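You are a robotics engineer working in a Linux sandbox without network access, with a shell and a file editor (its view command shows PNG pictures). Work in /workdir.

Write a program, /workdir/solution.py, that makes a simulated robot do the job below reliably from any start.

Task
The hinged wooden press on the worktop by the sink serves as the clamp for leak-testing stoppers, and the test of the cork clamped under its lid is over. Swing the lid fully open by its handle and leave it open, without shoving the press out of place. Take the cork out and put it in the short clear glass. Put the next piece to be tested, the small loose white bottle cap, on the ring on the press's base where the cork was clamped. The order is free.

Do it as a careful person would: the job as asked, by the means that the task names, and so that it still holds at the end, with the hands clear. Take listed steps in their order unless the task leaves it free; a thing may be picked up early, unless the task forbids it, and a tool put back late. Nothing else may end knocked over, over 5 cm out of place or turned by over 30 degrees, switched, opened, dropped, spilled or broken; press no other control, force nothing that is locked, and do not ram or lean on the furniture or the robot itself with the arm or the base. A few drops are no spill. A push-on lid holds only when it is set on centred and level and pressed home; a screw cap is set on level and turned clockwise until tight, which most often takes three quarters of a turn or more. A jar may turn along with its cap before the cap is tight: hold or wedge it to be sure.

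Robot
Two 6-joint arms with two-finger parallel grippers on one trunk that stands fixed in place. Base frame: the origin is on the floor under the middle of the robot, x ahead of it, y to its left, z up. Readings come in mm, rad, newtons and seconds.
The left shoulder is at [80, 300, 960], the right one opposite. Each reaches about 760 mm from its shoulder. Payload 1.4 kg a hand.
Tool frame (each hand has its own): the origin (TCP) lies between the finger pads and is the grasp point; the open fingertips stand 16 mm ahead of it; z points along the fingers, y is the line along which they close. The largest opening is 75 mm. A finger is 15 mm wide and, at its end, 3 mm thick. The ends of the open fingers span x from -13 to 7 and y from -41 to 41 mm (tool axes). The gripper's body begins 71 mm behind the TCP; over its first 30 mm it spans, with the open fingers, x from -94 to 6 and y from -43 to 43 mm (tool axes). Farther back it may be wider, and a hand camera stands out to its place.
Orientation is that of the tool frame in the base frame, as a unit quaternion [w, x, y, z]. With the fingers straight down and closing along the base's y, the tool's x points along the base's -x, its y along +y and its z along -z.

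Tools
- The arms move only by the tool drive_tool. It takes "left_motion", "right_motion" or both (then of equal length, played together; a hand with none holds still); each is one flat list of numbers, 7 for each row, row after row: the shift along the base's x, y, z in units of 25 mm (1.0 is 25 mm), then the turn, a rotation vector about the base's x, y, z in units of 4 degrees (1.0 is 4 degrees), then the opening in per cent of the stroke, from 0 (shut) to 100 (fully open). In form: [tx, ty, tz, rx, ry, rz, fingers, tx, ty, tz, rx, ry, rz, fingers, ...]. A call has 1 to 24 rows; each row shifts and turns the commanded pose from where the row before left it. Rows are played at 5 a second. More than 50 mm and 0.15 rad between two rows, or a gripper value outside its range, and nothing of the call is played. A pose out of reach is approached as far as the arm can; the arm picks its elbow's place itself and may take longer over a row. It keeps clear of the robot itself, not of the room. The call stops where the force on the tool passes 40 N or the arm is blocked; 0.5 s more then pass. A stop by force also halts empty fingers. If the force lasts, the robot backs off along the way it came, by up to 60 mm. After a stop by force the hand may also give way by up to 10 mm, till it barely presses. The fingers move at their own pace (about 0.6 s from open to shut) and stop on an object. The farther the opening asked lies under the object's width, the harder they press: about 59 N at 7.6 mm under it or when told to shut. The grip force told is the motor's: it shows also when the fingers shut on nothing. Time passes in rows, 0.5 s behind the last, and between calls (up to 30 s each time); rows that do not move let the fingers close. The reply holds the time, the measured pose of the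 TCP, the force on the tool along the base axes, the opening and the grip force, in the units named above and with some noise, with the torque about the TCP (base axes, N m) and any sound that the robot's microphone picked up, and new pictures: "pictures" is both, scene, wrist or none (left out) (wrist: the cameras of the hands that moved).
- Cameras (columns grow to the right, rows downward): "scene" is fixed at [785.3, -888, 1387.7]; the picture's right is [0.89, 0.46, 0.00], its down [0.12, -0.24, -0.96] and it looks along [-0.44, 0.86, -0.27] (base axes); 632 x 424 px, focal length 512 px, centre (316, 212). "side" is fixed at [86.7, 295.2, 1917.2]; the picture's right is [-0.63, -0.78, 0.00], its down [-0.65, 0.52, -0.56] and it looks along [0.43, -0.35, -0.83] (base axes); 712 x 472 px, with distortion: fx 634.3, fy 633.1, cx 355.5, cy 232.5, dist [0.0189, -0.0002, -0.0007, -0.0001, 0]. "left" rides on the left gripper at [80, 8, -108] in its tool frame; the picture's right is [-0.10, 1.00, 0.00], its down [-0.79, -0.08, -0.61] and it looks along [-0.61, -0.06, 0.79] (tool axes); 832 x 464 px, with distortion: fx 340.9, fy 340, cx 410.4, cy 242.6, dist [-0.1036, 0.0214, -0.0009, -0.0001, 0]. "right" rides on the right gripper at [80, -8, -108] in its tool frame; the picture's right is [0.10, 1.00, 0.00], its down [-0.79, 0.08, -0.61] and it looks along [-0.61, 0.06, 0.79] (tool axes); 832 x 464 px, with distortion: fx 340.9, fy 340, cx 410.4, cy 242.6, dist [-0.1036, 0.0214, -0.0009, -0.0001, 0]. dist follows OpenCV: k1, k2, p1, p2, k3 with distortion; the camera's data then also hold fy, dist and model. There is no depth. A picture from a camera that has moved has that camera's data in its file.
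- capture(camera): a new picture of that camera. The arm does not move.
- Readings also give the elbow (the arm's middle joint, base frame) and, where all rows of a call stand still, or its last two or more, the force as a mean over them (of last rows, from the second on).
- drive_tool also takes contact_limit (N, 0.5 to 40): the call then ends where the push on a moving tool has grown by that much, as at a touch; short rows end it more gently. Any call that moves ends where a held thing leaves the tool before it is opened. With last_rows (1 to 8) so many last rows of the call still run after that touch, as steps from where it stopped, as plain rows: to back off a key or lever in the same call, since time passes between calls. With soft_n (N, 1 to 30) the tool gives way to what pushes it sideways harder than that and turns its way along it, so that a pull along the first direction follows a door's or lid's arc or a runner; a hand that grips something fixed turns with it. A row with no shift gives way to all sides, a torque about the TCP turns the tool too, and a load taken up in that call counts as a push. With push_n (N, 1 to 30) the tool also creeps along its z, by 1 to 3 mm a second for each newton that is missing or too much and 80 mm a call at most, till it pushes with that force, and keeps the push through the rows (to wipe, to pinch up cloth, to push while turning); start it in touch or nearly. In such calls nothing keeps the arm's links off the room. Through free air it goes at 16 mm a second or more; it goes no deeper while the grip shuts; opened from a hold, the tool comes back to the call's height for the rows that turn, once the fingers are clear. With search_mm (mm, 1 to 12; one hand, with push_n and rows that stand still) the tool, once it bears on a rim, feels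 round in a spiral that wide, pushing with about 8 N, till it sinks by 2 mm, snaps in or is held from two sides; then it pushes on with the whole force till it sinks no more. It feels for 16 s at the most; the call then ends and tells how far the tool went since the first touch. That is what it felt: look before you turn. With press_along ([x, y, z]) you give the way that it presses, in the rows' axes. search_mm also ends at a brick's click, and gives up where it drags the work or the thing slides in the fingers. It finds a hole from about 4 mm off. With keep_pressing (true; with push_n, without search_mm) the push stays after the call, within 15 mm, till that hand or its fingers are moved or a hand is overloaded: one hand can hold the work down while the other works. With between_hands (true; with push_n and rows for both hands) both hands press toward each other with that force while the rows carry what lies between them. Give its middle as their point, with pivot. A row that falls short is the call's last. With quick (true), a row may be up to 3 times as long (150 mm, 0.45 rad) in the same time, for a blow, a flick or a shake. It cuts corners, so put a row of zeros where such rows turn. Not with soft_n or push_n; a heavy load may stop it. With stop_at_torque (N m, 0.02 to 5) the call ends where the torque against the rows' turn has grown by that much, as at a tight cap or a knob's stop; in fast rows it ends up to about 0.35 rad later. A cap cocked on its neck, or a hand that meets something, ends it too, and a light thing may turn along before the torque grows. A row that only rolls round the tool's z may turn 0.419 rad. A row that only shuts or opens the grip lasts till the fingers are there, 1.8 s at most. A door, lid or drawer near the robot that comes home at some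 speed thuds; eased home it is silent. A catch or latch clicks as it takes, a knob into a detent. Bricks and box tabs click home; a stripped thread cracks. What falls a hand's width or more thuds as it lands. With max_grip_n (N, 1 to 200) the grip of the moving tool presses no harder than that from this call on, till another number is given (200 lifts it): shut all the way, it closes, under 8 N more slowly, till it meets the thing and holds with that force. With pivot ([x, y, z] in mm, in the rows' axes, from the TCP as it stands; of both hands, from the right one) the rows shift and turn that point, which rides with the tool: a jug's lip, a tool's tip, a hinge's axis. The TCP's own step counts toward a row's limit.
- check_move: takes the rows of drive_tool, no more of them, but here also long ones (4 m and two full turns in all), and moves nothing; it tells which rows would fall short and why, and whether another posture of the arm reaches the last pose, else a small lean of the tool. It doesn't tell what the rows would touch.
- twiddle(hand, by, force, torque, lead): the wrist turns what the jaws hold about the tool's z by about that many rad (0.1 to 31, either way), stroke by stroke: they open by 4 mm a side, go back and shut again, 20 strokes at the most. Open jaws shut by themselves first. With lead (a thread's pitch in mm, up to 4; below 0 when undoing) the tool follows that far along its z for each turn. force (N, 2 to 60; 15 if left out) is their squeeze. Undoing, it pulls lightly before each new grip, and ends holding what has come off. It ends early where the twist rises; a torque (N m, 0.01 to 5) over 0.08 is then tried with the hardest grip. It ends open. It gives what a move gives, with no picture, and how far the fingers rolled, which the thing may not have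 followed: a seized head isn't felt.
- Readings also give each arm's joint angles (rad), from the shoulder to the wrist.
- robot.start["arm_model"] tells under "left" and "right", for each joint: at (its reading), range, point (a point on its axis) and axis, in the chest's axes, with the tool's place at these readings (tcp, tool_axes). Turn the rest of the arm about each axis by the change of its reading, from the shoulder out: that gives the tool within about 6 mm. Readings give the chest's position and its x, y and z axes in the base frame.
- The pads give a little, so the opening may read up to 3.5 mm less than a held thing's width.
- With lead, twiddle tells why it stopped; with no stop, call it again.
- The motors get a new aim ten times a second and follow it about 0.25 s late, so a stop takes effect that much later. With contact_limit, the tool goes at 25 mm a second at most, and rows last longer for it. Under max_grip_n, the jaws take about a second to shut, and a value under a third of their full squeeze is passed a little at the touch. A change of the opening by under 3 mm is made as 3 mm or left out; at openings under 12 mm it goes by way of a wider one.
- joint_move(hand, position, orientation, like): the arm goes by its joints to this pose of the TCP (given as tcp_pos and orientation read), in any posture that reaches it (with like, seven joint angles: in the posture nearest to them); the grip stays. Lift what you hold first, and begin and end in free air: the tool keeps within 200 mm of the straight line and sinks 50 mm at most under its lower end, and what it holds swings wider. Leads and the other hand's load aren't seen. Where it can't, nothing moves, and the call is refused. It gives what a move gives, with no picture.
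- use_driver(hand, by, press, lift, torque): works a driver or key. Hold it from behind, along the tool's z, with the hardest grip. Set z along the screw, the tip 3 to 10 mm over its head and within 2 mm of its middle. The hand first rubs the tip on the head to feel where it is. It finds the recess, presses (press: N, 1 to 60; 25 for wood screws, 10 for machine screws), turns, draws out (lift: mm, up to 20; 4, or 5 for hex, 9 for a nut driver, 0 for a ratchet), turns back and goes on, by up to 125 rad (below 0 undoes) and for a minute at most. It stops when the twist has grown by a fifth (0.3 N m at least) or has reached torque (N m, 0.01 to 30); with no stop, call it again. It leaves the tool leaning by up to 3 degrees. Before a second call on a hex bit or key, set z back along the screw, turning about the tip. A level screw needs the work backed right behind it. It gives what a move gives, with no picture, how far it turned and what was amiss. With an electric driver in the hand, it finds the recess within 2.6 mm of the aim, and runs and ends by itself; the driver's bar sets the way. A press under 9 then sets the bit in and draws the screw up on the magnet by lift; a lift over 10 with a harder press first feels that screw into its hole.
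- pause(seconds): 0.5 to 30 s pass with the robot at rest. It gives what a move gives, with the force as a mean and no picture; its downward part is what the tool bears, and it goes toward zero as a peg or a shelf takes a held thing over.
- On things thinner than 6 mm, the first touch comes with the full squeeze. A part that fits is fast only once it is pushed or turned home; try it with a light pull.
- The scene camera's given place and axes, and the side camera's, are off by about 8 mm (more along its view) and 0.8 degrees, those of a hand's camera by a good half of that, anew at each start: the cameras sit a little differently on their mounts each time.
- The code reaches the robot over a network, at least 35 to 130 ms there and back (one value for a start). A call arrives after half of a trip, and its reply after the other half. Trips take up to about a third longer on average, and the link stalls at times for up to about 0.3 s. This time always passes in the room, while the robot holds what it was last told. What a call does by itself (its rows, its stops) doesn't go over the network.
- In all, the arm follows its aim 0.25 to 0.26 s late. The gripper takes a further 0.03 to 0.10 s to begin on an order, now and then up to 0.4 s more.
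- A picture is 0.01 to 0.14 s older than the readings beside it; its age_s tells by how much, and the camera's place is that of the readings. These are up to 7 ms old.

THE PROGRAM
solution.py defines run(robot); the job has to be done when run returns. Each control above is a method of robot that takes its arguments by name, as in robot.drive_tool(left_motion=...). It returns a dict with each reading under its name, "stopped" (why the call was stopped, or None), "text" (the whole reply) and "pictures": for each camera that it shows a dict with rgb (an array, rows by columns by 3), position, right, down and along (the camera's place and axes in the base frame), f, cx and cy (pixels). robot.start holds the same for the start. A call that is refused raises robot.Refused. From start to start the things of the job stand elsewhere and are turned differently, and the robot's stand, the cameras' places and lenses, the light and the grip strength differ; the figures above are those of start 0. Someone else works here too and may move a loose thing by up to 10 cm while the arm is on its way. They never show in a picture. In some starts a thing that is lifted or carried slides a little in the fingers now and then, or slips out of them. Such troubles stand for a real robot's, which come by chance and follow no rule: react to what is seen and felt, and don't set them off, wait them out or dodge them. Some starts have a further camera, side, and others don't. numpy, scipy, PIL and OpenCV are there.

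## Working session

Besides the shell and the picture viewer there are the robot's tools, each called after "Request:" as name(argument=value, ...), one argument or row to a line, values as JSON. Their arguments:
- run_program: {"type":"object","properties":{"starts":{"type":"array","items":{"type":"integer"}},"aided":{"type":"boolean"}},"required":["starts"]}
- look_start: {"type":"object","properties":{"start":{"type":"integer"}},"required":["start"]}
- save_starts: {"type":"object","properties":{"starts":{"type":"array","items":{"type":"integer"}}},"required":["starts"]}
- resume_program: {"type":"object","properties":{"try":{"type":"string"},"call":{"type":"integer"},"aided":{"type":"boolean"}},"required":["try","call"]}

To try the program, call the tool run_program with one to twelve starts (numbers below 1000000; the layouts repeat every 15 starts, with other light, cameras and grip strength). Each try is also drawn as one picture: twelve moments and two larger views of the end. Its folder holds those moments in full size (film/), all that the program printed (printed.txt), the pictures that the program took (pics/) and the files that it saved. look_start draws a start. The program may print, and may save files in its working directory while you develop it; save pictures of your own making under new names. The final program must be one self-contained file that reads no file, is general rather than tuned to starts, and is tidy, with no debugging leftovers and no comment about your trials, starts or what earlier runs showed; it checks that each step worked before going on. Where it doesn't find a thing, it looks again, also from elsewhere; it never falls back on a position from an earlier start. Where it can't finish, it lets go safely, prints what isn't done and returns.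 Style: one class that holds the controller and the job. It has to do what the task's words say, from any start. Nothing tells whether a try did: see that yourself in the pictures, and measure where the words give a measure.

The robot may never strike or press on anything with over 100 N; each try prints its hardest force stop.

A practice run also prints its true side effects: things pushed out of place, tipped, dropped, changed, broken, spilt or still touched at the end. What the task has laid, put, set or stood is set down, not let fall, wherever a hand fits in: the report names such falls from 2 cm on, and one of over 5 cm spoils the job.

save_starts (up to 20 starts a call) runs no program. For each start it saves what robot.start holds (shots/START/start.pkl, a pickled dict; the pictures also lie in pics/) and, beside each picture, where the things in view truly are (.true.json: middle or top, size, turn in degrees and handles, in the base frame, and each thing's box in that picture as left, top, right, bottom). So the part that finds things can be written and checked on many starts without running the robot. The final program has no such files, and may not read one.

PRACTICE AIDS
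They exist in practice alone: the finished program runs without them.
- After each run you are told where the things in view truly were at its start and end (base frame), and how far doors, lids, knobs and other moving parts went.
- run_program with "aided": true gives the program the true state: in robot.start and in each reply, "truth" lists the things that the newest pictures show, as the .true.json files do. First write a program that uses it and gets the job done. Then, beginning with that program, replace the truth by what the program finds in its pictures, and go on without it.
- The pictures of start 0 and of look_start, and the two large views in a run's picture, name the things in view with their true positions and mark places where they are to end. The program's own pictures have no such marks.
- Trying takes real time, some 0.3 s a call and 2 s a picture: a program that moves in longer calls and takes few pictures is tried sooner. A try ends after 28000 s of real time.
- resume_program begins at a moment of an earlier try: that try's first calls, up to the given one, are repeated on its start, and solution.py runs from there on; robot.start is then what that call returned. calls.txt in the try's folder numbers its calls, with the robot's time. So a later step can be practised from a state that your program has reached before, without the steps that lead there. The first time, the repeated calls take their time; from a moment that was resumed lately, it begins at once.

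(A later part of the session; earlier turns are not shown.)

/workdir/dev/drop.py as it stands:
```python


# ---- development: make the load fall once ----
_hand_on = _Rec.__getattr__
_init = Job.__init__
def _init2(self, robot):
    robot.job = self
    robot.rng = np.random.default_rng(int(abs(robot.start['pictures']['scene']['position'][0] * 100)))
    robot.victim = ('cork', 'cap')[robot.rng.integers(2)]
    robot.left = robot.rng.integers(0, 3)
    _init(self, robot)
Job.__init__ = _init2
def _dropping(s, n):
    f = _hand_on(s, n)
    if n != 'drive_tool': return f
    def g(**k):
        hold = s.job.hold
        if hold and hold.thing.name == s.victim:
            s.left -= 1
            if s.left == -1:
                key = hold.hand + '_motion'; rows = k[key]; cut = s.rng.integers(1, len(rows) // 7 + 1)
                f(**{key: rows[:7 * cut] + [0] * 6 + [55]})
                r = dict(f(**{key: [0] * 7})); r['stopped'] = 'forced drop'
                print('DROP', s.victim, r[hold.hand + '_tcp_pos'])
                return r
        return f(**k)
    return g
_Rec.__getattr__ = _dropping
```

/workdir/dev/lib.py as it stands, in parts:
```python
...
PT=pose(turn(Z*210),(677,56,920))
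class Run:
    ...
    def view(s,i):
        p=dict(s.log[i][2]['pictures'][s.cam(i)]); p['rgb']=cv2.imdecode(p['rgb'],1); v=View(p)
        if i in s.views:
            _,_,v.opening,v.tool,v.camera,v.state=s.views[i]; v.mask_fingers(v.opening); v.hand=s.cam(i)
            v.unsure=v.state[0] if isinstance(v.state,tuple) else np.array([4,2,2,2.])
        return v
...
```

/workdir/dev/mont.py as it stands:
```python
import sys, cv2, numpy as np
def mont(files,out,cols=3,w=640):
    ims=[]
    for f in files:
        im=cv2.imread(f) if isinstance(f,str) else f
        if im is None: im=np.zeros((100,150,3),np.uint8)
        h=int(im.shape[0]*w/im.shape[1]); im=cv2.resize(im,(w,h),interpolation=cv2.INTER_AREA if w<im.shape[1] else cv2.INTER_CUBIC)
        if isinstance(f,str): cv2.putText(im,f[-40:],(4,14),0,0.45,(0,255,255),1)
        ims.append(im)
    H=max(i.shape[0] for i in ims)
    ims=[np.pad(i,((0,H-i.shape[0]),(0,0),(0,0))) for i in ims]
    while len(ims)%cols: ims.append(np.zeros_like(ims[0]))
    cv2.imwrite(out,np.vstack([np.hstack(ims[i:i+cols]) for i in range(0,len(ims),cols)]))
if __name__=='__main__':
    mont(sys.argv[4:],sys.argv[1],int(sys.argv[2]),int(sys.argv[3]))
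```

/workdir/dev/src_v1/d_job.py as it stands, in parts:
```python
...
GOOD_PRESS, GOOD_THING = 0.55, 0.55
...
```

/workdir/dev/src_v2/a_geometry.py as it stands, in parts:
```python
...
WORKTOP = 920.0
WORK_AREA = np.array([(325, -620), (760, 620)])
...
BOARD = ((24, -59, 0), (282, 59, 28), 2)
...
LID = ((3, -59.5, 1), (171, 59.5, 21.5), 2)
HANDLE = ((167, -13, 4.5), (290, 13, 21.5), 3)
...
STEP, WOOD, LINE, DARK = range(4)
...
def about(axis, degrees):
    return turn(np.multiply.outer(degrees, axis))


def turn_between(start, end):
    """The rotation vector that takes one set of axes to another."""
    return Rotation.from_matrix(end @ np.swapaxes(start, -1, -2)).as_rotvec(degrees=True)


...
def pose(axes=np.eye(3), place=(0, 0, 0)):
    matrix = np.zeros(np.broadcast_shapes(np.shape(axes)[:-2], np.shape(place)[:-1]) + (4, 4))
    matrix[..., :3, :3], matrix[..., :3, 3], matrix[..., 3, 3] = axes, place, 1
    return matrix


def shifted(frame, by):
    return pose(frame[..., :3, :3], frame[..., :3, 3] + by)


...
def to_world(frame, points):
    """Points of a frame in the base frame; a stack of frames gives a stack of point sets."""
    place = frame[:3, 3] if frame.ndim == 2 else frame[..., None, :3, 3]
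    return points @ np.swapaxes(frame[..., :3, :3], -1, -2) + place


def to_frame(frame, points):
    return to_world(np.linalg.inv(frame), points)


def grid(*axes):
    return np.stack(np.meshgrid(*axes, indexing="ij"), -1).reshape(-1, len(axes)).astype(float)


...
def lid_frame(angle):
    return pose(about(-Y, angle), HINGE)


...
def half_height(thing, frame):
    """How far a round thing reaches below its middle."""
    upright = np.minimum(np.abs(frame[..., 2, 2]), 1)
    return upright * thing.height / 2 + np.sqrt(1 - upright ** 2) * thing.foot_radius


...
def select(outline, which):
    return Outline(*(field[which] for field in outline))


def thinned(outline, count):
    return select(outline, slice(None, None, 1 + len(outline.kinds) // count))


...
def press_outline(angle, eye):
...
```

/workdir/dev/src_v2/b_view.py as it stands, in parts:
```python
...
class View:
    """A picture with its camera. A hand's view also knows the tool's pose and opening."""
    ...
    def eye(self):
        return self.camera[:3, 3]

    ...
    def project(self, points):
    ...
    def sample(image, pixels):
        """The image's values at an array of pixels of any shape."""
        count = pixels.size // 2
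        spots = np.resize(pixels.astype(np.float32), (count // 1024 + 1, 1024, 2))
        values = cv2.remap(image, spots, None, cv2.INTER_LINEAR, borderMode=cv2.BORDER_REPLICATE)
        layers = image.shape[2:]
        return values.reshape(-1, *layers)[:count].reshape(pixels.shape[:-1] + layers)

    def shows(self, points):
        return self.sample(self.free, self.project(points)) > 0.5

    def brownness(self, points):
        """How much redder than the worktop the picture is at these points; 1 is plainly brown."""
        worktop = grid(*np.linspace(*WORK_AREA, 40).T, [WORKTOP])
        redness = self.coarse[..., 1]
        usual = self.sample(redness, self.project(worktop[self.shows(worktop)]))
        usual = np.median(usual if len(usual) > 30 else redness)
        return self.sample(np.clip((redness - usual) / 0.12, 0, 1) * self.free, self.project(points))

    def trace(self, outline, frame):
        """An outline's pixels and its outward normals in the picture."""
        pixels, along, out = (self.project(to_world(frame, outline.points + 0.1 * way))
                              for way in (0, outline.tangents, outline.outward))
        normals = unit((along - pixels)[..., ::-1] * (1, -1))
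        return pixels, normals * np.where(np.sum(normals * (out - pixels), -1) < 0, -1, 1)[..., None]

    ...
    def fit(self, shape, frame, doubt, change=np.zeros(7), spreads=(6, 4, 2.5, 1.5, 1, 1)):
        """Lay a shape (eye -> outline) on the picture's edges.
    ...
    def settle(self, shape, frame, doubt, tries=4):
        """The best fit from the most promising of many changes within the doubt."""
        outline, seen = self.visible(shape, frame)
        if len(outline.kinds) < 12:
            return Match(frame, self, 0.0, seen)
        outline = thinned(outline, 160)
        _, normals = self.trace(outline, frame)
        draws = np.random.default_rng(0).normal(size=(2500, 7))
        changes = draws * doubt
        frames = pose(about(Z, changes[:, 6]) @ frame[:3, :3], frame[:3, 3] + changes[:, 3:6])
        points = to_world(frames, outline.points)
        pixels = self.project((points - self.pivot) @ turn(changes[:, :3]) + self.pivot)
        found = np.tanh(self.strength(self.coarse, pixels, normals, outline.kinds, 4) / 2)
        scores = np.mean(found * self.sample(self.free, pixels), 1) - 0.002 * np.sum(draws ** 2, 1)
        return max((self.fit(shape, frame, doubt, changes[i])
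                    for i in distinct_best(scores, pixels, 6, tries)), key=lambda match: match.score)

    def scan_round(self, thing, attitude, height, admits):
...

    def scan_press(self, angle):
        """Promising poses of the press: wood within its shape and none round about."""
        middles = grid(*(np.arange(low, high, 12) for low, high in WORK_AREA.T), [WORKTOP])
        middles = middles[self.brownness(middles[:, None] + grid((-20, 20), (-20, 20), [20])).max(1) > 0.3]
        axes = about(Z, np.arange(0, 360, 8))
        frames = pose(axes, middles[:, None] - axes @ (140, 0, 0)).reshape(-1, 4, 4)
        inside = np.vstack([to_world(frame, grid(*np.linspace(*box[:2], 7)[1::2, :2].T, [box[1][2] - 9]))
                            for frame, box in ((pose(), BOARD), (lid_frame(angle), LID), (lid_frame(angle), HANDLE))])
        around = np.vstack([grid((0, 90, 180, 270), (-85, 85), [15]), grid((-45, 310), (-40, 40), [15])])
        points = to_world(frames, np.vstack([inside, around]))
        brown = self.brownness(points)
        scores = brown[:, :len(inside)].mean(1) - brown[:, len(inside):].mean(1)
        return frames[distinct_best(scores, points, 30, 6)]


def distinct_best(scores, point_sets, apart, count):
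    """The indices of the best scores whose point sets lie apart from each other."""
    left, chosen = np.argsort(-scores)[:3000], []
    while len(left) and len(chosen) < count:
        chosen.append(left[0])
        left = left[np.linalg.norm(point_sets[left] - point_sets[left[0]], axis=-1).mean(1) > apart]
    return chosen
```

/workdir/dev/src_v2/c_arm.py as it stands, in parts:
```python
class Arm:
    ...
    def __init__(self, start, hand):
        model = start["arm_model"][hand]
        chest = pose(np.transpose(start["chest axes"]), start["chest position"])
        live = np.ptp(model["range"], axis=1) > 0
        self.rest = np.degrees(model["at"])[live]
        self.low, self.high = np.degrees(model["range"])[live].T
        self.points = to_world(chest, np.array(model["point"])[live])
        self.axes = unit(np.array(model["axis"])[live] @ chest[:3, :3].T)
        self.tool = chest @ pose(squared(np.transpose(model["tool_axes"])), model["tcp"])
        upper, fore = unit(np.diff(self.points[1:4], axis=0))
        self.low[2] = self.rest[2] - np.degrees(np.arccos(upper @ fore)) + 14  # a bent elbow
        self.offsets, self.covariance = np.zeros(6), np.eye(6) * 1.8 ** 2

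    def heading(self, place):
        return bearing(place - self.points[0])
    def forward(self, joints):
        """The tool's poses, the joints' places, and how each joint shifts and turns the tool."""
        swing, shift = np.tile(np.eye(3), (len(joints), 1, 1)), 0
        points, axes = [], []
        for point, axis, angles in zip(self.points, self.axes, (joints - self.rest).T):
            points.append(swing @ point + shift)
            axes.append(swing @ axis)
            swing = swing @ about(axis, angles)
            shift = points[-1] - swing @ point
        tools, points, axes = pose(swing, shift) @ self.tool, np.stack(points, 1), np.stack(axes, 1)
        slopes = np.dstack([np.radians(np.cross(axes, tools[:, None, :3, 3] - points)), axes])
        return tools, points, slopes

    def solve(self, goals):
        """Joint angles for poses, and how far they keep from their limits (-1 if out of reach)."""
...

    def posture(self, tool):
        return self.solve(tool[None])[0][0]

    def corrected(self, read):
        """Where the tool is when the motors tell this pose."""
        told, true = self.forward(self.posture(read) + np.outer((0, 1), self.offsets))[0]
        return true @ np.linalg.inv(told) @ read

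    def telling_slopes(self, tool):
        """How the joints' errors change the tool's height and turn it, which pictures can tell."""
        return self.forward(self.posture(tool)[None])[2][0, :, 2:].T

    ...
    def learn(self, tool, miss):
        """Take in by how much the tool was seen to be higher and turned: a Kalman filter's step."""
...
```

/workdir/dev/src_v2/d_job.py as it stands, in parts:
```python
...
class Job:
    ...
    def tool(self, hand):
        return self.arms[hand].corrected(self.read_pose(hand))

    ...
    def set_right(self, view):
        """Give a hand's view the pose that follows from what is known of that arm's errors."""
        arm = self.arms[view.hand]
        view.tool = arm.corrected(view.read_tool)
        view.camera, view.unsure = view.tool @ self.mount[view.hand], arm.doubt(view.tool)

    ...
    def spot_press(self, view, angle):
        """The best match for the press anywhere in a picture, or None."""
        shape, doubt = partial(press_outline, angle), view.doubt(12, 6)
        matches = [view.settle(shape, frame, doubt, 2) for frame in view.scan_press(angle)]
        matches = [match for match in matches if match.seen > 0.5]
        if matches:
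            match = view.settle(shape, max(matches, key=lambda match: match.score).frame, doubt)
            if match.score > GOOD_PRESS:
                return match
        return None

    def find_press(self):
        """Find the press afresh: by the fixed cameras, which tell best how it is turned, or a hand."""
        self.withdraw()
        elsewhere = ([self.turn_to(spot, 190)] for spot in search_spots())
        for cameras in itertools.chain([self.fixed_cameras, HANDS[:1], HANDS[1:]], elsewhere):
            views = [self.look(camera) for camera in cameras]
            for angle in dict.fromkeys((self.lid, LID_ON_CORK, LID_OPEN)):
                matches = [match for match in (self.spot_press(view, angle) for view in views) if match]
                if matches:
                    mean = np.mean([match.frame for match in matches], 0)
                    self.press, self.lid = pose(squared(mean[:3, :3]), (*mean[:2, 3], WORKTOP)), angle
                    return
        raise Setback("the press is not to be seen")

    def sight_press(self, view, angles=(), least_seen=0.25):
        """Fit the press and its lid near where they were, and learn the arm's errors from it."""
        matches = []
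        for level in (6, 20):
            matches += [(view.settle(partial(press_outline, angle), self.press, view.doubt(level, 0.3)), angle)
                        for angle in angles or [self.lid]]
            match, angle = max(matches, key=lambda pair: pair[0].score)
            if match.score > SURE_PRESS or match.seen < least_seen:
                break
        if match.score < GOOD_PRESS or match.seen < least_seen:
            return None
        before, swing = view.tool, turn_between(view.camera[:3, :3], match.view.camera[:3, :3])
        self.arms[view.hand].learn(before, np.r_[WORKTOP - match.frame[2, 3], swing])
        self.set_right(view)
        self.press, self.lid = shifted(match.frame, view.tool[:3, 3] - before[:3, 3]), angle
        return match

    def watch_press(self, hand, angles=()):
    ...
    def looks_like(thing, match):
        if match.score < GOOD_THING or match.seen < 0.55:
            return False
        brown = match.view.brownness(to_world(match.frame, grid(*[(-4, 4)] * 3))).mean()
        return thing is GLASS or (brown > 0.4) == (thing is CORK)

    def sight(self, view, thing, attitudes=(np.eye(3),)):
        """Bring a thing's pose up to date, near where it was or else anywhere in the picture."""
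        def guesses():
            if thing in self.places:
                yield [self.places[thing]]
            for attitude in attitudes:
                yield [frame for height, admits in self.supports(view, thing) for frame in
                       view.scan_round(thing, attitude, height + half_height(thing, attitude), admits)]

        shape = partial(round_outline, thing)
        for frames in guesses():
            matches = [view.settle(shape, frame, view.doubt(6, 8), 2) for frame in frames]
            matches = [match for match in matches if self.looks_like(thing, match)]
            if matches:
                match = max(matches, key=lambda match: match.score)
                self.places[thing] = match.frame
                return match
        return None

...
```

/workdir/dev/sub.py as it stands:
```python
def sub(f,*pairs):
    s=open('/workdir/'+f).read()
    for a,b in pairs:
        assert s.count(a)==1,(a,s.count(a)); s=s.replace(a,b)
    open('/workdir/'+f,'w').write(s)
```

View /workdir/dev/m1.png

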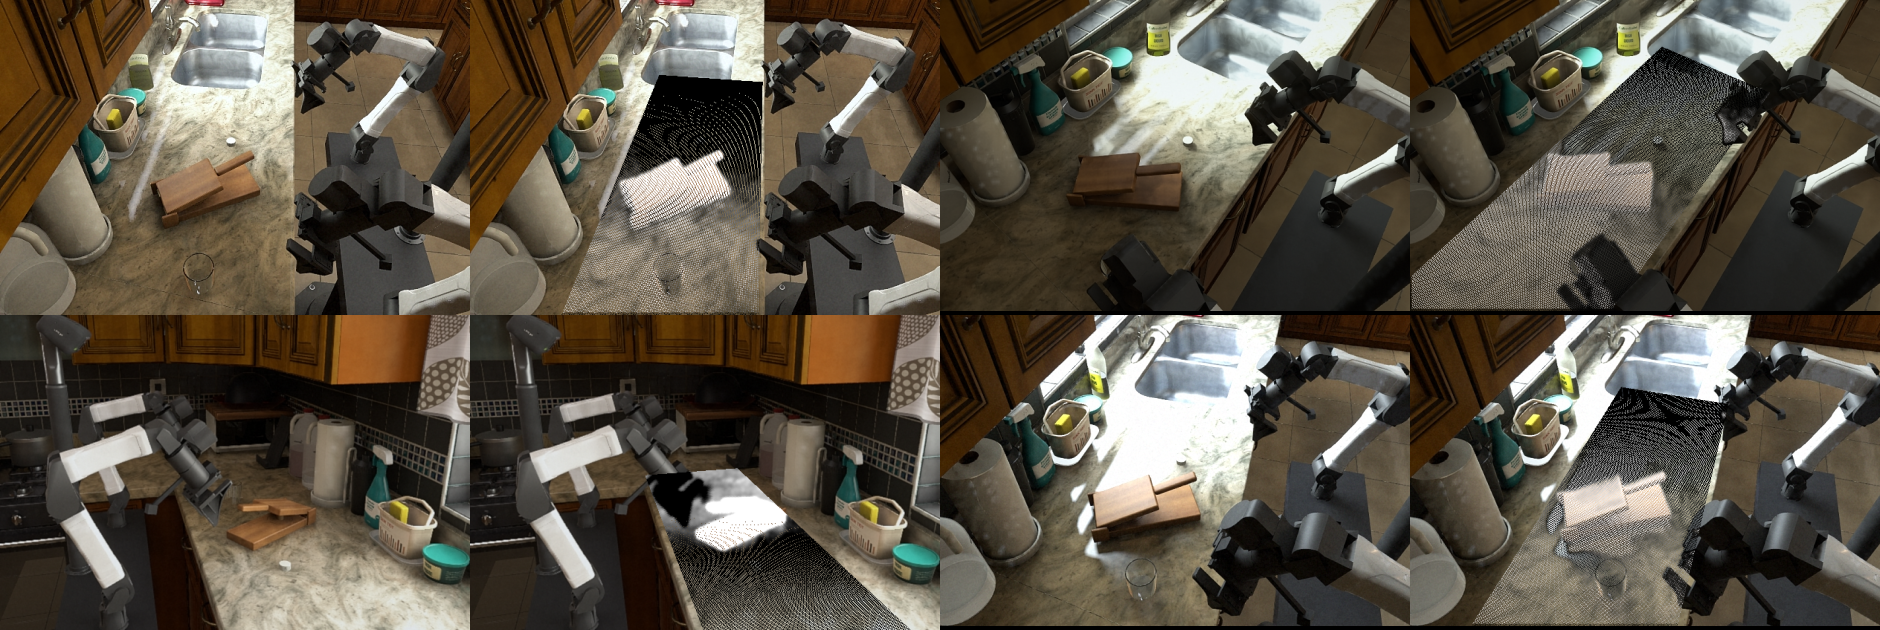

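```bash
cd /workdir/dev; cat > t20.py <<'E'
from lib import *
from multiprocessing import Pool
def variants(v,angle):
    middles = grid(*(np.arange(low, high, 12) for low, high in WORK_AREA.T), [WORKTOP])
    middles = middles[v.brownness(middles[:, None] + grid((-20, 20), (-20, 20), [20])).max(1) > 0.3]
    axes = about(Z, np.arange(0, 360, 8))
    frames = pose(axes, middles[:, None] - axes @ (140, 0, 0)).reshape(-1, 4, 4)
    inside = np.vstack([to_world(frame, grid(*np.linspace(*box[:2], 7)[1::2, :2].T, [box[1][2] - 9]))
                        for frame, box in ((pose(), BOARD), (lid_frame(angle), LID), (lid_frame(angle), HANDLE))])
    around = np.vstack([grid((0, 90, 180, 270), (-85, 85), [15]), grid((-45, 310), (-40, 40), [15])])
    points = to_world(frames, np.vstack([inside, around])); n=len(inside)
    px=v.project(points); free=v.sample(v.free,px); L=v.sample(v.coarse,px)
    brown = v.brownness(points)
    worktop = grid(*np.linspace(*WORK_AREA, 40).T, [WORKTOP]); u=np.median(v.sample(v.coarse,v.project(worktop[v.shows(worktop)])),0)
    S={'old':brown[:, :n].mean(1) - brown[:, n:].mean(1)}
    red=L[...,1]-u[1]; r2=red-0.5*(L[...,2]-u[2])
    for nm,x in (('r.3',np.clip(red/.3,0,1)*free),('r2.2',np.clip(r2/.2,0,1)*free),('r2.12',np.clip(r2/.12,0,1)*free)):
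        S[nm]=x[:, :n].mean(1) - x[:, n:].mean(1)
    return frames,points,S
def one(a):
    if a[0]=='shot':
        st=pickle.load(open(f'/workdir/shots/{a[1]}/start.pkl','rb')); v=View(st['pictures'][a[2]]); no=a[1]; angle=14.5
    else:
        R=Run(a[0]); v=R.view(a[1]); no=int(a[0].split('start')[1]); angle=14.5
    T=shifted(PT,Y*50*(no%15==12))
    frames,points,S=variants(v,angle); out={}
    probe=grid((0,280),(-59,59),[28])
    for k,s in S.items():
        c=frames[distinct_best(s,points,30,12)]
        d=np.linalg.norm(to_world(c,probe)-to_world(T,probe),axis=-1).mean(1)
        out[k]=(np.argmax(d<45) if (d<45).any() else 99,d[:6].min())
    return a,out
if __name__=='__main__':
    jobs=[('shot',s,c) for s in range(20) for c in ('scene','side')]
    for d in sorted(sum([glob.glob(f'/workdir/runs/{a}*') for a in ('012','013','014','015')],[])):
        n=d.split('/')[-1]; jobs+=[(n,i) for i in Run(n).caps[:4]]
    cv2.setNumThreads(1)
    with Pool() as p: res=p.map(one,jobs,1)
    for k in res[0][1]:
        r=np.array([o[k] for a,o in res]); print(k,'rank0',np.sum(r[:,0]==0),'rank<6',np.sum(r[:,0]<6),'of',len(r),'d',np.percentile(r[:,1],(50,90,100)),[a for a,o in res if o[k][0]>=6][:8])
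E
export OMP_NUM_THREADS=1 OPENBLAS_NUM_THREADS=1; time python3 t20.py
```

```text
old rank0 42 rank<6 118 of 160 d [ 27.8  72.5 439.2] [('shot', 0, 'side'), ('shot', 1, 'scene'), ('shot', 2, 'scene'), ('shot', 4, 'side'), ('shot', 5, 'side'), ('shot', 7, 'side'), ('shot', 8, 'side'), ('shot', 10, 'scene')]
r.3 rank0 41 rank<6 95 of 160 d [ 31.6 252.  513.7] [('shot', 1, 'scene'), ('shot', 2, 'scene'), ('shot', 3, 'side'), ('shot', 4, 'scene'), ('shot', 9, 'scene'), ('shot', 12, 'scene'), ('shot', 13, 'scene'), ('shot', 14, 'scene')]
r2.2 rank0 51 rank<6 94 of 160 d [ 32.1 310.1 460.4] [('shot', 0, 'scene'), ('shot', 1, 'scene'), ('shot', 2, 'scene'), ('shot', 3, 'scene'), ('shot', 3, 'side'), ('shot', 4, 'scene'), ('shot', 5, 'scene'), ('shot', 7, 'scene')]
r2.12 rank0 61 rank<6 110 of 160 d [ 28.2  71.3 454.4] [('shot', 1, 'scene'), ('shot', 2, 'scene'), ('shot', 3, 'scene'), ('shot', 4, 'scene'), ('shot', 5, 'scene'), ('shot', 7, 'scene'), ('shot', 9, 'scene'), ('shot', 12, 'scene')]
real	0m45.256s
user	1m12.129s
sys	0m14.839s
```

```bash
cd /workdir/dev; python3 - <<'E'
s=open('t20.py').read()
a=s.index('def variants'); b=s.index('def one')
s=s[:a]+'''def variants(v,angle):
    middles = grid(*(np.arange(low, high, 12) for low, high in WORK_AREA.T), [WORKTOP])
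    middles = middles[v.brownness(middles[:, None] + grid((-20, 20), (-20, 20), [20])).max(1) > 0.3]
    axes = about(Z, np.arange(0, 360, 8))
    frames = pose(axes[:,None], middles - (axes @ (140, 0, 0))[:,None])
    S={}
    for stack in frames:
        mid=pose(stack[0,:3,:3],stack[:,:3,3].mean(0))
        o=press_outline(angle,to_frame(mid,v.eye)); o=thinned(select(o,o.kinds==WOOD),50)
        px,n=v.trace(o,stack); scale=v.focal[0]/np.linalg.norm(stack[:,:3,3]-v.eye,axis=1)[:,None,None]
        free=v.sample(v.free,px)
        for gap in (10,16):
            d=v.sample(v.coarse,px-gap*scale*n)-v.sample(v.coarse,px+gap*scale*n)
            for nm,x in (('r',d[...,1]/.08),('r2',(d[...,1]-.4*d[...,2])/.05)):
                f=np.tanh(x)*free
                S.setdefault(f'{nm} gap{gap}',[]).append(f.mean(1))
    frames=frames.reshape(-1,4,4)
    return frames,to_world(frames,grid((0,280),(-59,59),[28])),{k:np.concatenate(x) for k,x in S.items()}
'''+s[b:]
open('t20.py','w').write(s)
E
export OMP_NUM_THREADS=1 OPENBLAS_NUM_THREADS=1; time python3 t20.py
```

```text
r gap10 rank0 147 rank<6 158 of 160 d [12.1 27.9 92.5] [('shot', 9, 'scene'), ('012_start20', 5)]
r2 gap10 rank0 152 rank<6 159 of 160 d [16.3 24.5 55.9] [('shot', 9, 'scene')]
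r gap16 rank0 154 rank<6 159 of 160 d [16.3 21.9 46.5] [('shot', 9, 'scene')]
r2 gap16 rank0 152 rank<6 159 of 160 d [16.3 21.9 46.5] [('shot', 9, 'scene')]
real	1m23.426s
user	2m42.468s
sys	0m1.360s
```

```bash
cd /workdir/dev; cat sub.py; python3 - <<'E'
from sub import sub
s=open('../src/b_view.py').read()
a=s.index('    def scan_press'); b=s.index('def distinct_best')
sub('src/b_view.py',(s[a:b],'''    def scan_press(self, angle):
        """Promising poses of the press: redder just inside its outline than just outside."""
        middles = grid(*(np.arange(low, high, 12) for low, high in WORK_AREA.T), [WORKTOP])
        brown = self.brownness(middles[:, None] + grid((-20, 20), (-20, 20), [20])).max(1)
        middles = middles[brown >= min(0.3, brown.max())]
        reach = 15 * self.focal[0] / np.linalg.norm(middles - self.eye, axis=1)[:, None, None]
        frames, scores = [], []
        for axes in about(Z, np.arange(0, 360, 8)):
            places = middles - axes @ (140, 0, 0)
            outline = press_outline(angle, (self.eye - places.mean(0)) @ axes)
            frames.append(pose(axes, places))
            pixels, normals = self.trace(thinned(select(outline, outline.kinds == WOOD), 50), frames[-1])
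            inner, outer = (self.sample(self.coarse, pixels + k * reach * normals) for k in (-1, 1))
            scores.append(np.mean(np.tanh((inner - outer)[..., 1] / 0.08) * self.sample(self.free, pixels), 1))
        frames = np.concatenate(frames)
        corners = to_world(frames, grid(*np.transpose(BOARD[:2])))
        return frames[distinct_best(np.concatenate(scores), corners, 30, 4)]


'''))
sub('src/c_arm.py',
('''        self.offsets, self.covariance = np.zeros(6), np.eye(6) * 1.8 ** 2
''','''        self.offsets, self.covariance = np.zeros(6), np.eye(6) * 1.8 ** 2
        self.shift = np.zeros(3)  # makes both arms agree on where the press stands
'''),
("np.tile(np.eye(3), (len(joints), 1, 1)), 0","np.tile(np.eye(3), (len(joints), 1, 1)), self.shift"),
('''    def posture(self, tool):
        return self.solve(tool[None])[0][0]
''','''    def posture(self, read):
        return self.solve(shifted(read, self.shift)[None])[0][0]
'''),
("return true @ np.linalg.inv(told) @ read","return true @ np.linalg.inv(told) @ shifted(read, self.shift)"),
("self.forward(self.posture(tool)[None])[2]","self.forward(self.solve(tool[None])[0])[2]"))
sub('src/d_job.py',
('''        if matches:
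            match = view.settle(shape, max(matches, key=lambda match: match.score).frame, doubt)
            if match.score > GOOD_PRESS:
                return match
        return None
''','''        if not matches:
            return None
        for _ in range(2):
            matches.append(view.settle(shape, likeliest(matches).frame, doubt))
        return likeliest(matches) if likeliest(matches).score > GOOD_PRESS else None
'''),
("mean = np.mean([match.frame for match in matches], 0)","""mean = np.average([match.frame for match in matches], 0,
                                      [match.score - GOOD_PRESS for match in matches])"""),
('''        before, swing = view.tool, turn_between(view.camera[:3, :3], match.view.camera[:3, :3])
        self.arms[view.hand].learn(before, np.r_[WORKTOP - match.frame[2, 3], swing])
        self.set_right(view)
        self.press, self.lid = shifted(match.frame, view.tool[:3, 3] - before[:3, 3]), angle
        return match
''','''        arm, swing = self.arms[view.hand], turn_between(view.camera[:3, :3], match.view.camera[:3, :3])
        arm.learn(view.tool, np.r_[WORKTOP - match.frame[2, 3], swing])
        seen = match.frame[:3, 3] + (arm.corrected(view.read_tool) - view.tool)[:3, 3]
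        arm.shift[:2] += self.press[:2, 3] - seen[:2]
        self.press, self.lid = pose(match.frame[:3, :3], (*self.press[:2, 3], seen[2])), angle
        self.set_right(view)
        return match
'''),
('''        brown = match.view.brownness(to_world(match.frame, grid(*[(-4, 4)] * 3))).mean()
''','''        top = match.frame[:3, 3] + grid((-4, 0, 4), (-4, 0, 4), [half_height(thing, match.frame)])
        brown = match.view.brownness(top).mean()
'''))
sub('src/b_view.py',
('''        return max((self.fit(shape, frame, doubt, changes[i])
                    for i in distinct_best(scores, pixels, 6, tries)), key=lambda match: match.score)
''','''        return likeliest(self.fit(shape, frame, doubt, changes[i])
                         for i in distinct_best(scores, pixels, 6, tries))
'''),
('''def distinct_best(''','''def likeliest(matches):
    return max(matches, key=lambda match: match.score)


def distinct_best('''))
sub('src/d_job.py',("match = max(matches, key=lambda match: match.score)","match = likeliest(matches)"))
E
cd ..; sed -i 's/robot.left = robot.rng.integers(0, 3)/robot.left = robot.rng.integers(1, 3)/' dev/drop.py; dev/build.sh wrap drop
```

```text
def sub(f,*pairs):
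    s=open('/workdir/'+f).read()
    for a,b in pairs:
        assert s.count(a)==1,(a,s.count(a)); s=s.replace(a,b)
    open('/workdir/'+f,'w').write(s)
```

Request:
run_program(
  starts=[32,33,37,38,39,40,41,42,43,44],
  aided=true,
)

```text
start 32: the program ran to its end; ended at 153 s after 100 calls; force stops 0; side effects: none; picture: runs/016_start32/film.png
truly, at the start (base frame, mm): plantain press lid middle [591.0, 6.0, 994.0], turned to 14.5 degrees (shut 0.0, open 112.0); bottle cork middle [597.0, 10.0, 963.0], turned -90.0 degrees; rum glass middle [531.0, 257.0, 958.0], turned -16.0 degrees; lid middle [520.0, -250.0, 928.0], turned -90.0 degrees; ring on the plantain press top [597.0, 10.0, 948.0], turned 120.0 degrees; cutlery cupboard left drawer middle [519.0, 230.0, 765.0], slid to 0.0 (shut 0.0, open 420.0); plantain press middle [562.0, -11.0, 948.0], turned -60.0 degrees
truly, at the end (base frame, mm): plantain press lid middle [720.0, 81.0, 1050.0], turned to 112.0 degrees (shut 0.0, open 112.0); rum glass middle [531.0, 257.0, 958.0], turned -17.0 degrees; lid middle [598.0, 9.0, 956.0], turned -63.0 degrees; ring on the plantain press top [597.0, 10.0, 948.0], turned 120.0 degrees; plantain press middle [562.0, -11.0, 948.0], turned -60.0 degrees; cutlery cupboard left drawer middle [519.0, 230.0, 765.0], slid to 0.0 (shut 0.0, open 420.0); cutlery cupboard right drawer middle [519.0, -214.0, 765.0], slid to 0.0 (shut 0.0, open 420.0)
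truly, parts that move: plantain press lid turns from 0 (shut) to 112 (open) degrees: 14.5 at the start, 14.5 to 112 on the way, 112 at the end; cutlery cupboard left drawer slides from 0 (shut) to 420 (open) mm: 0 at the start, 0 to 0 on the way, 0 at the end; cutlery cupboard right drawer slides from 0 (shut) to 420 (open) mm: 0 at the start, 0 to 0 on the way, 0 at the end; spray bottle trigger turns from 0 (shut) to 20 (open) degrees: -0 at the start, -0 to -0 on the way, -0 at the end
DROP cap [578.4, -10.9, 982.1]
Setback: the cap slipped out of the fingers
Done.
mount [91. 93.] time 152.8 calls 101

start 33: the program ran to its end; ended at 157 s after 96 calls; force stops 0; side effects: none; picture: runs/016_start33/film.png
truly, at the start (base frame, mm): plantain press lid middle [591.0, 6.0, 994.0], turned to 14.5 degrees (shut 0.0, open 112.0); bottle cork middle [597.0, 10.0, 963.0], turned -90.0 degrees; rum glass middle [379.0, 270.0, 958.0], turned -54.0 degrees; lid middle [520.0, -250.0, 928.0], turned -90.0 degrees; ring on the plantain press top [597.0, 10.0, 948.0], turned 120.0 degrees; cutlery cupboard left drawer middle [519.0, 230.0, 765.0], slid to 0.0 (shut 0.0, open 420.0); plantain press middle [562.0, -11.0, 948.0], turned -60.0 degrees
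truly, at the end (base frame, mm): plantain press lid middle [720.0, 81.0, 1050.0], turned to 112.0 degrees (shut 0.0, open 112.0); bottle cork middle [367.0, 272.0, 944.0], turned -67.0 degrees; rum glass middle [379.0, 270.0, 958.0], turned -54.0 degrees; lid middle [600.0, 9.0, 956.0], turned -62.0 degrees; ring on the plantain press top [597.0, 10.0, 948.0], turned 120.0 degrees; plantain press middle [562.0, -11.0, 948.0], turned -60.0 degrees; cutlery cupboard left drawer middle [519.0, 230.0, 765.0], slid to 0.0 (shut 0.0, open 420.0); cutlery cupboard right drawer middle [519.0, -214.0, 765.0], slid to 0.0 (shut 0.0, open 420.0)
truly, parts that move: plantain press lid turns from 0 (shut) to 112 (open) degrees: 14.5 at the start, 14.5 to 112 on the way, 112 at the end; cutlery cupboard left drawer slides from 0 (shut) to 420 (open) mm: 0 at the start, 0 to 0 on the way, 0 at the end; cutlery cupboard right drawer slides from 0 (shut) to 420 (open) mm: 0 at the start, 0 to 0 on the way, 0 at the end; spray bottle trigger turns from 0 (shut) to 20 (open) degrees: -0 at the start, -0 to -0 on the way, -0 at the end
DROP cap [565.8, -15.5, 1004.5]
Setback: the cap slipped out of the fingers
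Done.
mount [89. 92.] time 157.2 calls 97

start 37: the program ran to its end; ended at 144 s after 91 calls; force stops 0; side effects: none; picture: runs/016_start37/film.png
truly, at the start (base frame, mm): plantain press lid middle [591.0, 6.0, 994.0], turned to 14.5 degrees (shut 0.0, open 112.0); bottle cork middle [597.0, 10.0, 963.0], turned -90.0 degrees; rum glass middle [492.0, 214.0, 958.0], turned 38.0 degrees; lid middle [520.0, -250.0, 928.0], turned -90.0 degrees; ring on the plantain press top [597.0, 10.0, 948.0], turned 120.0 degrees; cutlery cupboard left drawer middle [519.0, 230.0, 765.0], slid to 0.0 (shut 0.0, open 420.0); plantain press middle [562.0, -11.0, 948.0], turned -60.0 degrees
truly, at the end (base frame, mm): plantain press lid middle [720.0, 81.0, 1050.0], turned to 112.0 degrees (shut 0.0, open 112.0); rum glass middle [494.0, 214.0, 958.0], turned 38.0 degrees; lid middle [596.0, 10.0, 956.0], turned -66.0 degrees; ring on the plantain press top [597.0, 10.0, 948.0], turned 120.0 degrees; plantain press middle [562.0, -11.0, 948.0], turned -60.0 degrees; cutlery cupboard right drawer middle [519.0, -214.0, 765.0], slid to 0.0 (shut 0.0, open 420.0); cutlery cupboard left drawer middle [519.0, 230.0, 765.0], slid to 0.0 (shut 0.0, open 420.0)
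truly, parts that move: plantain press lid turns from 0 (shut) to 112 (open) degrees: 14.5 at the start, 14.5 to 112 on the way, 112 at the end; cutlery cupboard left drawer slides from 0 (shut) to 420 (open) mm: 0 at the start, 0 to 0 on the way, 0 at the end; cutlery cupboard right drawer slides from 0 (shut) to 420 (open) mm: 0 at the start, 0 to 0 on the way, 0 at the end; spray bottle trigger turns from 0 (shut) to 20 (open) degrees: -0 at the start, -0 to -0 on the way, -0 at the end
DROP cap [572.6, -4.9, 992.7]
Setback: the cap slipped out of the fingers
Done.
mount [89. 94.] time 144.3 calls 92

start 38: the program ran to its end; ended at 124 s after 72 calls; force stops 0; side effects: none; picture: runs/016_start38/film.png
truly, at the start (base frame, mm): plantain press lid middle [591.0, 6.0, 994.0], turned to 14.5 degrees (shut 0.0, open 112.0); bottle cork middle [597.0, 10.0, 963.0], turned -90.0 degrees; rum glass middle [441.0, 268.0, 958.0], turned -97.0 degrees; lid middle [520.0, -250.0, 928.0], turned -90.0 degrees; ring on the plantain press top [597.0, 10.0, 948.0], turned 120.0 degrees; cutlery cupboard left drawer middle [519.0, 230.0, 765.0], slid to 0.0 (shut 0.0, open 420.0); plantain press middle [562.0, -11.0, 948.0], turned -60.0 degrees
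truly, at the end (base frame, mm): plantain press lid middle [720.0, 81.0, 1050.0], turned to 112.0 degrees (shut 0.0, open 112.0); rum glass middle [441.0, 268.0, 958.0], turned -97.0 degrees; lid middle [597.0, 9.0, 956.0], turned -67.0 degrees; ring on the plantain press top [597.0, 10.0, 948.0], turned 120.0 degrees; plantain press middle [562.0, -11.0, 948.0], turned -60.0 degrees; cutlery cupboard left drawer middle [519.0, 230.0, 765.0], slid to 0.0 (shut 0.0, open 420.0)
truly, parts that move: plantain press lid turns from 0 (shut) to 112 (open) degrees: 14.5 at the start, 14.5 to 112 on the way, 112 at the end; cutlery cupboard left drawer slides from 0 (shut) to 420 (open) mm: 0 at the start, 0 to 0 on the way, 0 at the end; cutlery cupboard right drawer slides from 0 (shut) to 420 (open) mm: 0 at the start, 0 to 0 on the way, 0 at the end; spray bottle trigger turns from 0 (shut) to 20 (open) degrees: -0 at the start, -0 to -0 on the way, -0 at the end
Setback: the cork stands elsewhere
DROP cork [445.4, 265.5, 1051.6]
Setback: the cork slipped out of the fingers
Done.
mount [88. 93.] time 124.3 calls 73

start 39: the program ran to its end; ended at 164 s after 105 calls; force stops 0; side effects: none; picture: runs/016_start39/film.png
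truly, at the start (base frame, mm): plantain press lid middle [591.0, 6.0, 994.0], turned to 14.5 degrees (shut 0.0, open 112.0); bottle cork middle [597.0, 10.0, 963.0], turned -90.0 degrees; rum glass middle [364.0, 222.0, 958.0], turned 20.0 degrees; lid middle [520.0, -250.0, 928.0], turned -90.0 degrees; ring on the plantain press top [597.0, 10.0, 948.0], turned 120.0 degrees; cutlery cupboard left drawer middle [519.0, 230.0, 765.0], slid to 0.0 (shut 0.0, open 420.0); plantain press middle [562.0, -11.0, 948.0], turned -60.0 degrees
truly, at the end (base frame, mm): plantain press lid middle [720.0, 81.0, 1050.0], turned to 112.0 degrees (shut 0.0, open 112.0); rum glass middle [364.0, 222.0, 958.0], turned 19.0 degrees; lid middle [598.0, 11.0, 956.0], turned -66.0 degrees; ring on the plantain press top [597.0, 10.0, 948.0], turned 120.0 degrees; plantain press middle [562.0, -11.0, 948.0], turned -60.0 degrees; cutlery cupboard left drawer middle [519.0, 230.0, 765.0], slid to 0.0 (shut 0.0, open 420.0); cutlery cupboard right drawer middle [519.0, -214.0, 765.0], slid to 0.0 (shut 0.0, open 420.0)
truly, parts that move: plantain press lid turns from 0 (shut) to 112 (open) degrees: 14.5 at the start, 14.5 to 112 on the way, 112 at the end; cutlery cupboard left drawer slides from 0 (shut) to 420 (open) mm: 0 at the start, 0 to 0 on the way, 0 at the end; cutlery cupboard right drawer slides from 0 (shut) to 420 (open) mm: 0 at the start, 0 to 0 on the way, 0 at the end; spray bottle trigger turns from 0 (shut) to 20 (open) degrees: -0 at the start, -0 to -0 on the way, -0 at the end
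Setback: the cork stands elsewhere
DROP cap [569.9, 3.0, 1008.1]
Setback: the cap slipped out of the fingers
Done.
mount [88. 93.] time 163.6 calls 106

start 40: the program ran to its end; ended at 209 s after 103 calls; force stops 0; side effects: none; picture: runs/016_start40/film.png
truly, at the start (base frame, mm): plantain press lid middle [591.0, 6.0, 994.0], turned to 14.5 degrees (shut 0.0, open 112.0); bottle cork middle [597.0, 10.0, 963.0], turned -90.0 degrees; rum glass middle [524.0, 213.0, 958.0], turned -177.0 degrees; lid middle [520.0, -250.0, 928.0], turned -90.0 degrees; ring on the plantain press top [597.0, 10.0, 948.0], turned 120.0 degrees; cutlery cupboard left drawer middle [519.0, 230.0, 765.0], slid to 0.0 (shut 0.0, open 420.0); plantain press middle [562.0, -11.0, 948.0], turned -60.0 degrees
truly, at the end (base frame, mm): plantain press lid middle [720.0, 81.0, 1050.0], turned to 112.0 degrees (shut 0.0, open 112.0); bottle cork middle [555.0, 79.0, 931.0], turned -160.0 degrees; rum glass middle [524.0, 213.0, 958.0], turned -177.0 degrees; lid middle [599.0, 11.0, 956.0], turned -67.0 degrees; ring on the plantain press top [597.0, 10.0, 948.0], turned 120.0 degrees; plantain press middle [562.0, -10.0, 948.0], turned -60.0 degrees; cutlery cupboard left drawer middle [519.0, 230.0, 765.0], slid to 0.0 (shut 0.0, open 420.0)
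truly, parts that move: plantain press lid turns from 0 (shut) to 112 (open) degrees: 14.5 at the start, 14.5 to 112 on the way, 112 at the end; cutlery cupboard left drawer slides from 0 (shut) to 420 (open) mm: 0 at the start, 0 to 0 on the way, 0 at the end; cutlery cupboard right drawer slides from 0 (shut) to 420 (open) mm: 0 at the start, 0 to 0 on the way, 0 at the end; spray bottle trigger turns from 0 (shut) to 20 (open) degrees: -0 at the start, -0 to -0 on the way, -0 at the end
DROP cork [548.4, 66.5, 1032.9]
Setback: the cork slipped out of the fingers
Setback: no hand can take the cork
Setback: no hand can take the cork
Setback: the cork is not where it was
Setback: no hand can take the cork
Setback: no hand can take the cork
Setback: the left hand was stopped: stopped in row 1 (left hand): the held thing left the tool; the commanded pose is now the measured one
Not done: the cork is not in the glass
mount [79. 93.] time 208.6 calls 104

start 41: the program ran to its end; ended at 160 s after 102 calls; force stops 0; side effects: none; picture: runs/016_start41/film.png
truly, at the start (base frame, mm): plantain press lid middle [591.0, 6.0, 994.0], turned to 14.5 degrees (shut 0.0, open 112.0); bottle cork middle [597.0, 10.0, 963.0], turned -90.0 degrees; rum glass middle [441.0, 224.0, 958.0], turned 109.0 degrees; lid middle [520.0, -250.0, 928.0], turned -90.0 degrees; ring on the plantain press top [597.0, 10.0, 948.0], turned 120.0 degrees; cutlery cupboard left drawer middle [519.0, 230.0, 765.0], slid to 0.0 (shut 0.0, open 420.0); plantain press middle [562.0, -11.0, 948.0], turned -60.0 degrees
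truly, at the end (base frame, mm): plantain press lid middle [720.0, 81.0, 1050.0], turned to 112.0 degrees (shut 0.0, open 112.0); rum glass middle [441.0, 224.0, 958.0], turned 109.0 degrees; lid middle [598.0, 13.0, 956.0], turned -69.0 degrees; ring on the plantain press top [597.0, 10.0, 948.0], turned 120.0 degrees; plantain press middle [562.0, -11.0, 948.0], turned -60.0 degrees; cutlery cupboard right drawer middle [519.0, -214.0, 765.0], slid to 0.0 (shut 0.0, open 420.0); cutlery cupboard left drawer middle [519.0, 230.0, 765.0], slid to 0.0 (shut 0.0, open 420.0)
truly, parts that move: plantain press lid turns from 0 (shut) to 112 (open) degrees: 14.5 at the start, 14.5 to 112 on the way, 112 at the end; cutlery cupboard left drawer slides from 0 (shut) to 420 (open) mm: 0 at the start, 0 to 0 on the way, 0 at the end; cutlery cupboard right drawer slides from 0 (shut) to 420 (open) mm: 0 at the start, 0 to 0 on the way, 0 at the end; spray bottle trigger turns from 0 (shut) to 20 (open) degrees: -0 at the start, -0 to -0 on the way, -0 at the end
Setback: the cork stands elsewhere
DROP cap [571.9, -9.8, 987.3]
Setback: the cap slipped out of the fingers
Done.
mount [90. 90.] time 160.2 calls 103

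start 42: the program ran to its end; ended at 161 s after 100 calls; force stops 0; side effects: none; picture: runs/016_start42/film.png
truly, at the start (base frame, mm): plantain press lid middle [591.0, 56.0, 994.0], turned to 14.5 degrees (shut 0.0, open 112.0); bottle cork middle [597.0, 60.0, 963.0], turned -90.0 degrees; rum glass middle [387.0, 273.0, 958.0], turned 32.0 degrees; lid middle [520.0, -200.0, 928.0], turned -90.0 degrees; ring on the plantain press top [597.0, 60.0, 948.0], turned 120.0 degrees; cutlery cupboard left drawer middle [519.0, 280.0, 765.0], slid to 0.0 (shut 0.0, open 420.0); plantain press middle [562.0, 39.0, 948.0], turned -60.0 degrees
truly, at the end (base frame, mm): plantain press lid middle [720.0, 131.0, 1050.0], turned to 112.0 degrees (shut 0.0, open 112.0); rum glass middle [387.0, 273.0, 958.0], turned 32.0 degrees; lid middle [598.0, 60.0, 956.0], turned -66.0 degrees; ring on the plantain press top [597.0, 60.0, 948.0], turned 120.0 degrees; plantain press middle [562.0, 40.0, 948.0], turned -60.0 degrees; cutlery cupboard left drawer middle [519.0, 280.0, 765.0], slid to 0.0 (shut 0.0, open 420.0); cutlery cupboard right drawer middle [519.0, -164.0, 765.0], slid to 0.0 (shut 0.0, open 420.0)
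truly, parts that move: plantain press lid turns from 0 (shut) to 112 (open) degrees: 14.5 at the start, 14.5 to 112 on the way, 112 at the end; cutlery cupboard left drawer slides from 0 (shut) to 420 (open) mm: 0 at the start, 0 to 0 on the way, 0 at the end; cutlery cupboard right drawer slides from 0 (shut) to 420 (open) mm: 0 at the start, 0 to 0 on the way, 0 at the end; spray bottle trigger turns from 0 (shut) to 20 (open) degrees: -0 at the start, -0 to -0 on the way, -0 at the end
Setback: the cork stands elsewhere
DROP cap [567.4, 44.8, 991.5]
Setback: the cap slipped out of the fingers
Done.
mount [84. 94.] time 161.0 calls 101

start 43: the program ran to its end; ended at 138 s after 87 calls; force stops 0; side effects: none; picture: runs/016_start43/film.png
truly, at the start (base frame, mm): plantain press lid middle [591.0, 6.0, 994.0], turned to 14.5 degrees (shut 0.0, open 112.0); bottle cork middle [597.0, 10.0, 963.0], turned -90.0 degrees; rum glass middle [386.0, 262.0, 958.0], turned 63.0 degrees; lid middle [520.0, -250.0, 928.0], turned -90.0 degrees; ring on the plantain press top [597.0, 10.0, 948.0], turned 120.0 degrees; cutlery cupboard left drawer middle [519.0, 230.0, 765.0], slid to 0.0 (shut 0.0, open 420.0); plantain press middle [562.0, -11.0, 948.0], turned -60.0 degrees
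truly, at the end (base frame, mm): plantain press lid middle [720.0, 81.0, 1050.0], turned to 112.0 degrees (shut 0.0, open 112.0); rum glass middle [386.0, 262.0, 958.0], turned 63.0 degrees; lid middle [595.0, 10.0, 956.0], turned -68.0 degrees; ring on the plantain press top [597.0, 10.0, 948.0], turned 120.0 degrees; plantain press middle [562.0, -11.0, 948.0], turned -60.0 degrees; cutlery cupboard left drawer middle [519.0, 230.0, 765.0], slid to 0.0 (shut 0.0, open 420.0); cutlery cupboard right drawer middle [519.0, -214.0, 765.0], slid to 0.0 (shut 0.0, open 420.0)
truly, parts that move: plantain press lid turns from 0 (shut) to 112 (open) degrees: 14.5 at the start, 14.5 to 112 on the way, 112 at the end; cutlery cupboard left drawer slides from 0 (shut) to 420 (open) mm: 0 at the start, 0 to 0 on the way, 0 at the end; cutlery cupboard right drawer slides from 0 (shut) to 420 (open) mm: 0 at the start, 0 to 0 on the way, 0 at the end; spray bottle trigger turns from 0 (shut) to 20 (open) degrees: -0 at the start, -0 to -0 on the way, -0 at the end
DROP cap [554.4, -68.0, 1004.9]
Setback: the cap slipped out of the fingers
Done.
mount [85. 94.] time 137.7 calls 88

start 44: the program ran to its end; ended at 141 s after 89 calls; force stops 0; side effects: none; picture: runs/016_start44/film.png
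truly, at the start (base frame, mm): plantain press lid middle [591.0, 6.0, 994.0], turned to 14.5 degrees (shut 0.0, open 112.0); bottle cork middle [597.0, 10.0, 963.0], turned -90.0 degrees; rum glass middle [561.0, 257.0, 958.0], turned 0.0 degrees; lid middle [520.0, -250.0, 928.0], turned -90.0 degrees; ring on the plantain press top [597.0, 10.0, 948.0], turned 120.0 degrees; cutlery cupboard left drawer middle [519.0, 230.0, 765.0], slid to 0.0 (shut 0.0, open 420.0); plantain press middle [562.0, -11.0, 948.0], turned -60.0 degrees
truly, at the end (base frame, mm): plantain press lid middle [720.0, 81.0, 1050.0], turned to 112.0 degrees (shut 0.0, open 112.0); rum glass middle [561.0, 257.0, 958.0], turned 0.0 degrees; lid middle [596.0, 10.0, 956.0], turned -63.0 degrees; ring on the plantain press top [597.0, 10.0, 948.0], turned 120.0 degrees; plantain press middle [562.0, -10.0, 948.0], turned -60.0 degrees; cutlery cupboard right drawer middle [519.0, -214.0, 765.0], slid to 0.0 (shut 0.0, open 420.0); cutlery cupboard left drawer middle [519.0, 230.0, 765.0], slid to 0.0 (shut 0.0, open 420.0)
truly, parts that move: plantain press lid turns from 0 (shut) to 112 (open) degrees: 14.5 at the start, 14.5 to 112 on the way, 112 at the end; cutlery cupboard left drawer slides from 0 (shut) to 420 (open) mm: 0 at the start, 0 to 0 on the way, 0 at the end; cutlery cupboard right drawer slides from 0 (shut) to 420 (open) mm: 0 at the start, 0 to 0 on the way, 0 at the end; spray bottle trigger turns from 0 (shut) to 20 (open) degrees: -0 at the start, -0 to -0 on the way, -0 at the end
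DROP cap [554.8, -38.5, 1006.3]
Setback: the cap slipped out of the fingers
Done.
mount [89. 94.] time 141.3 calls 90
```

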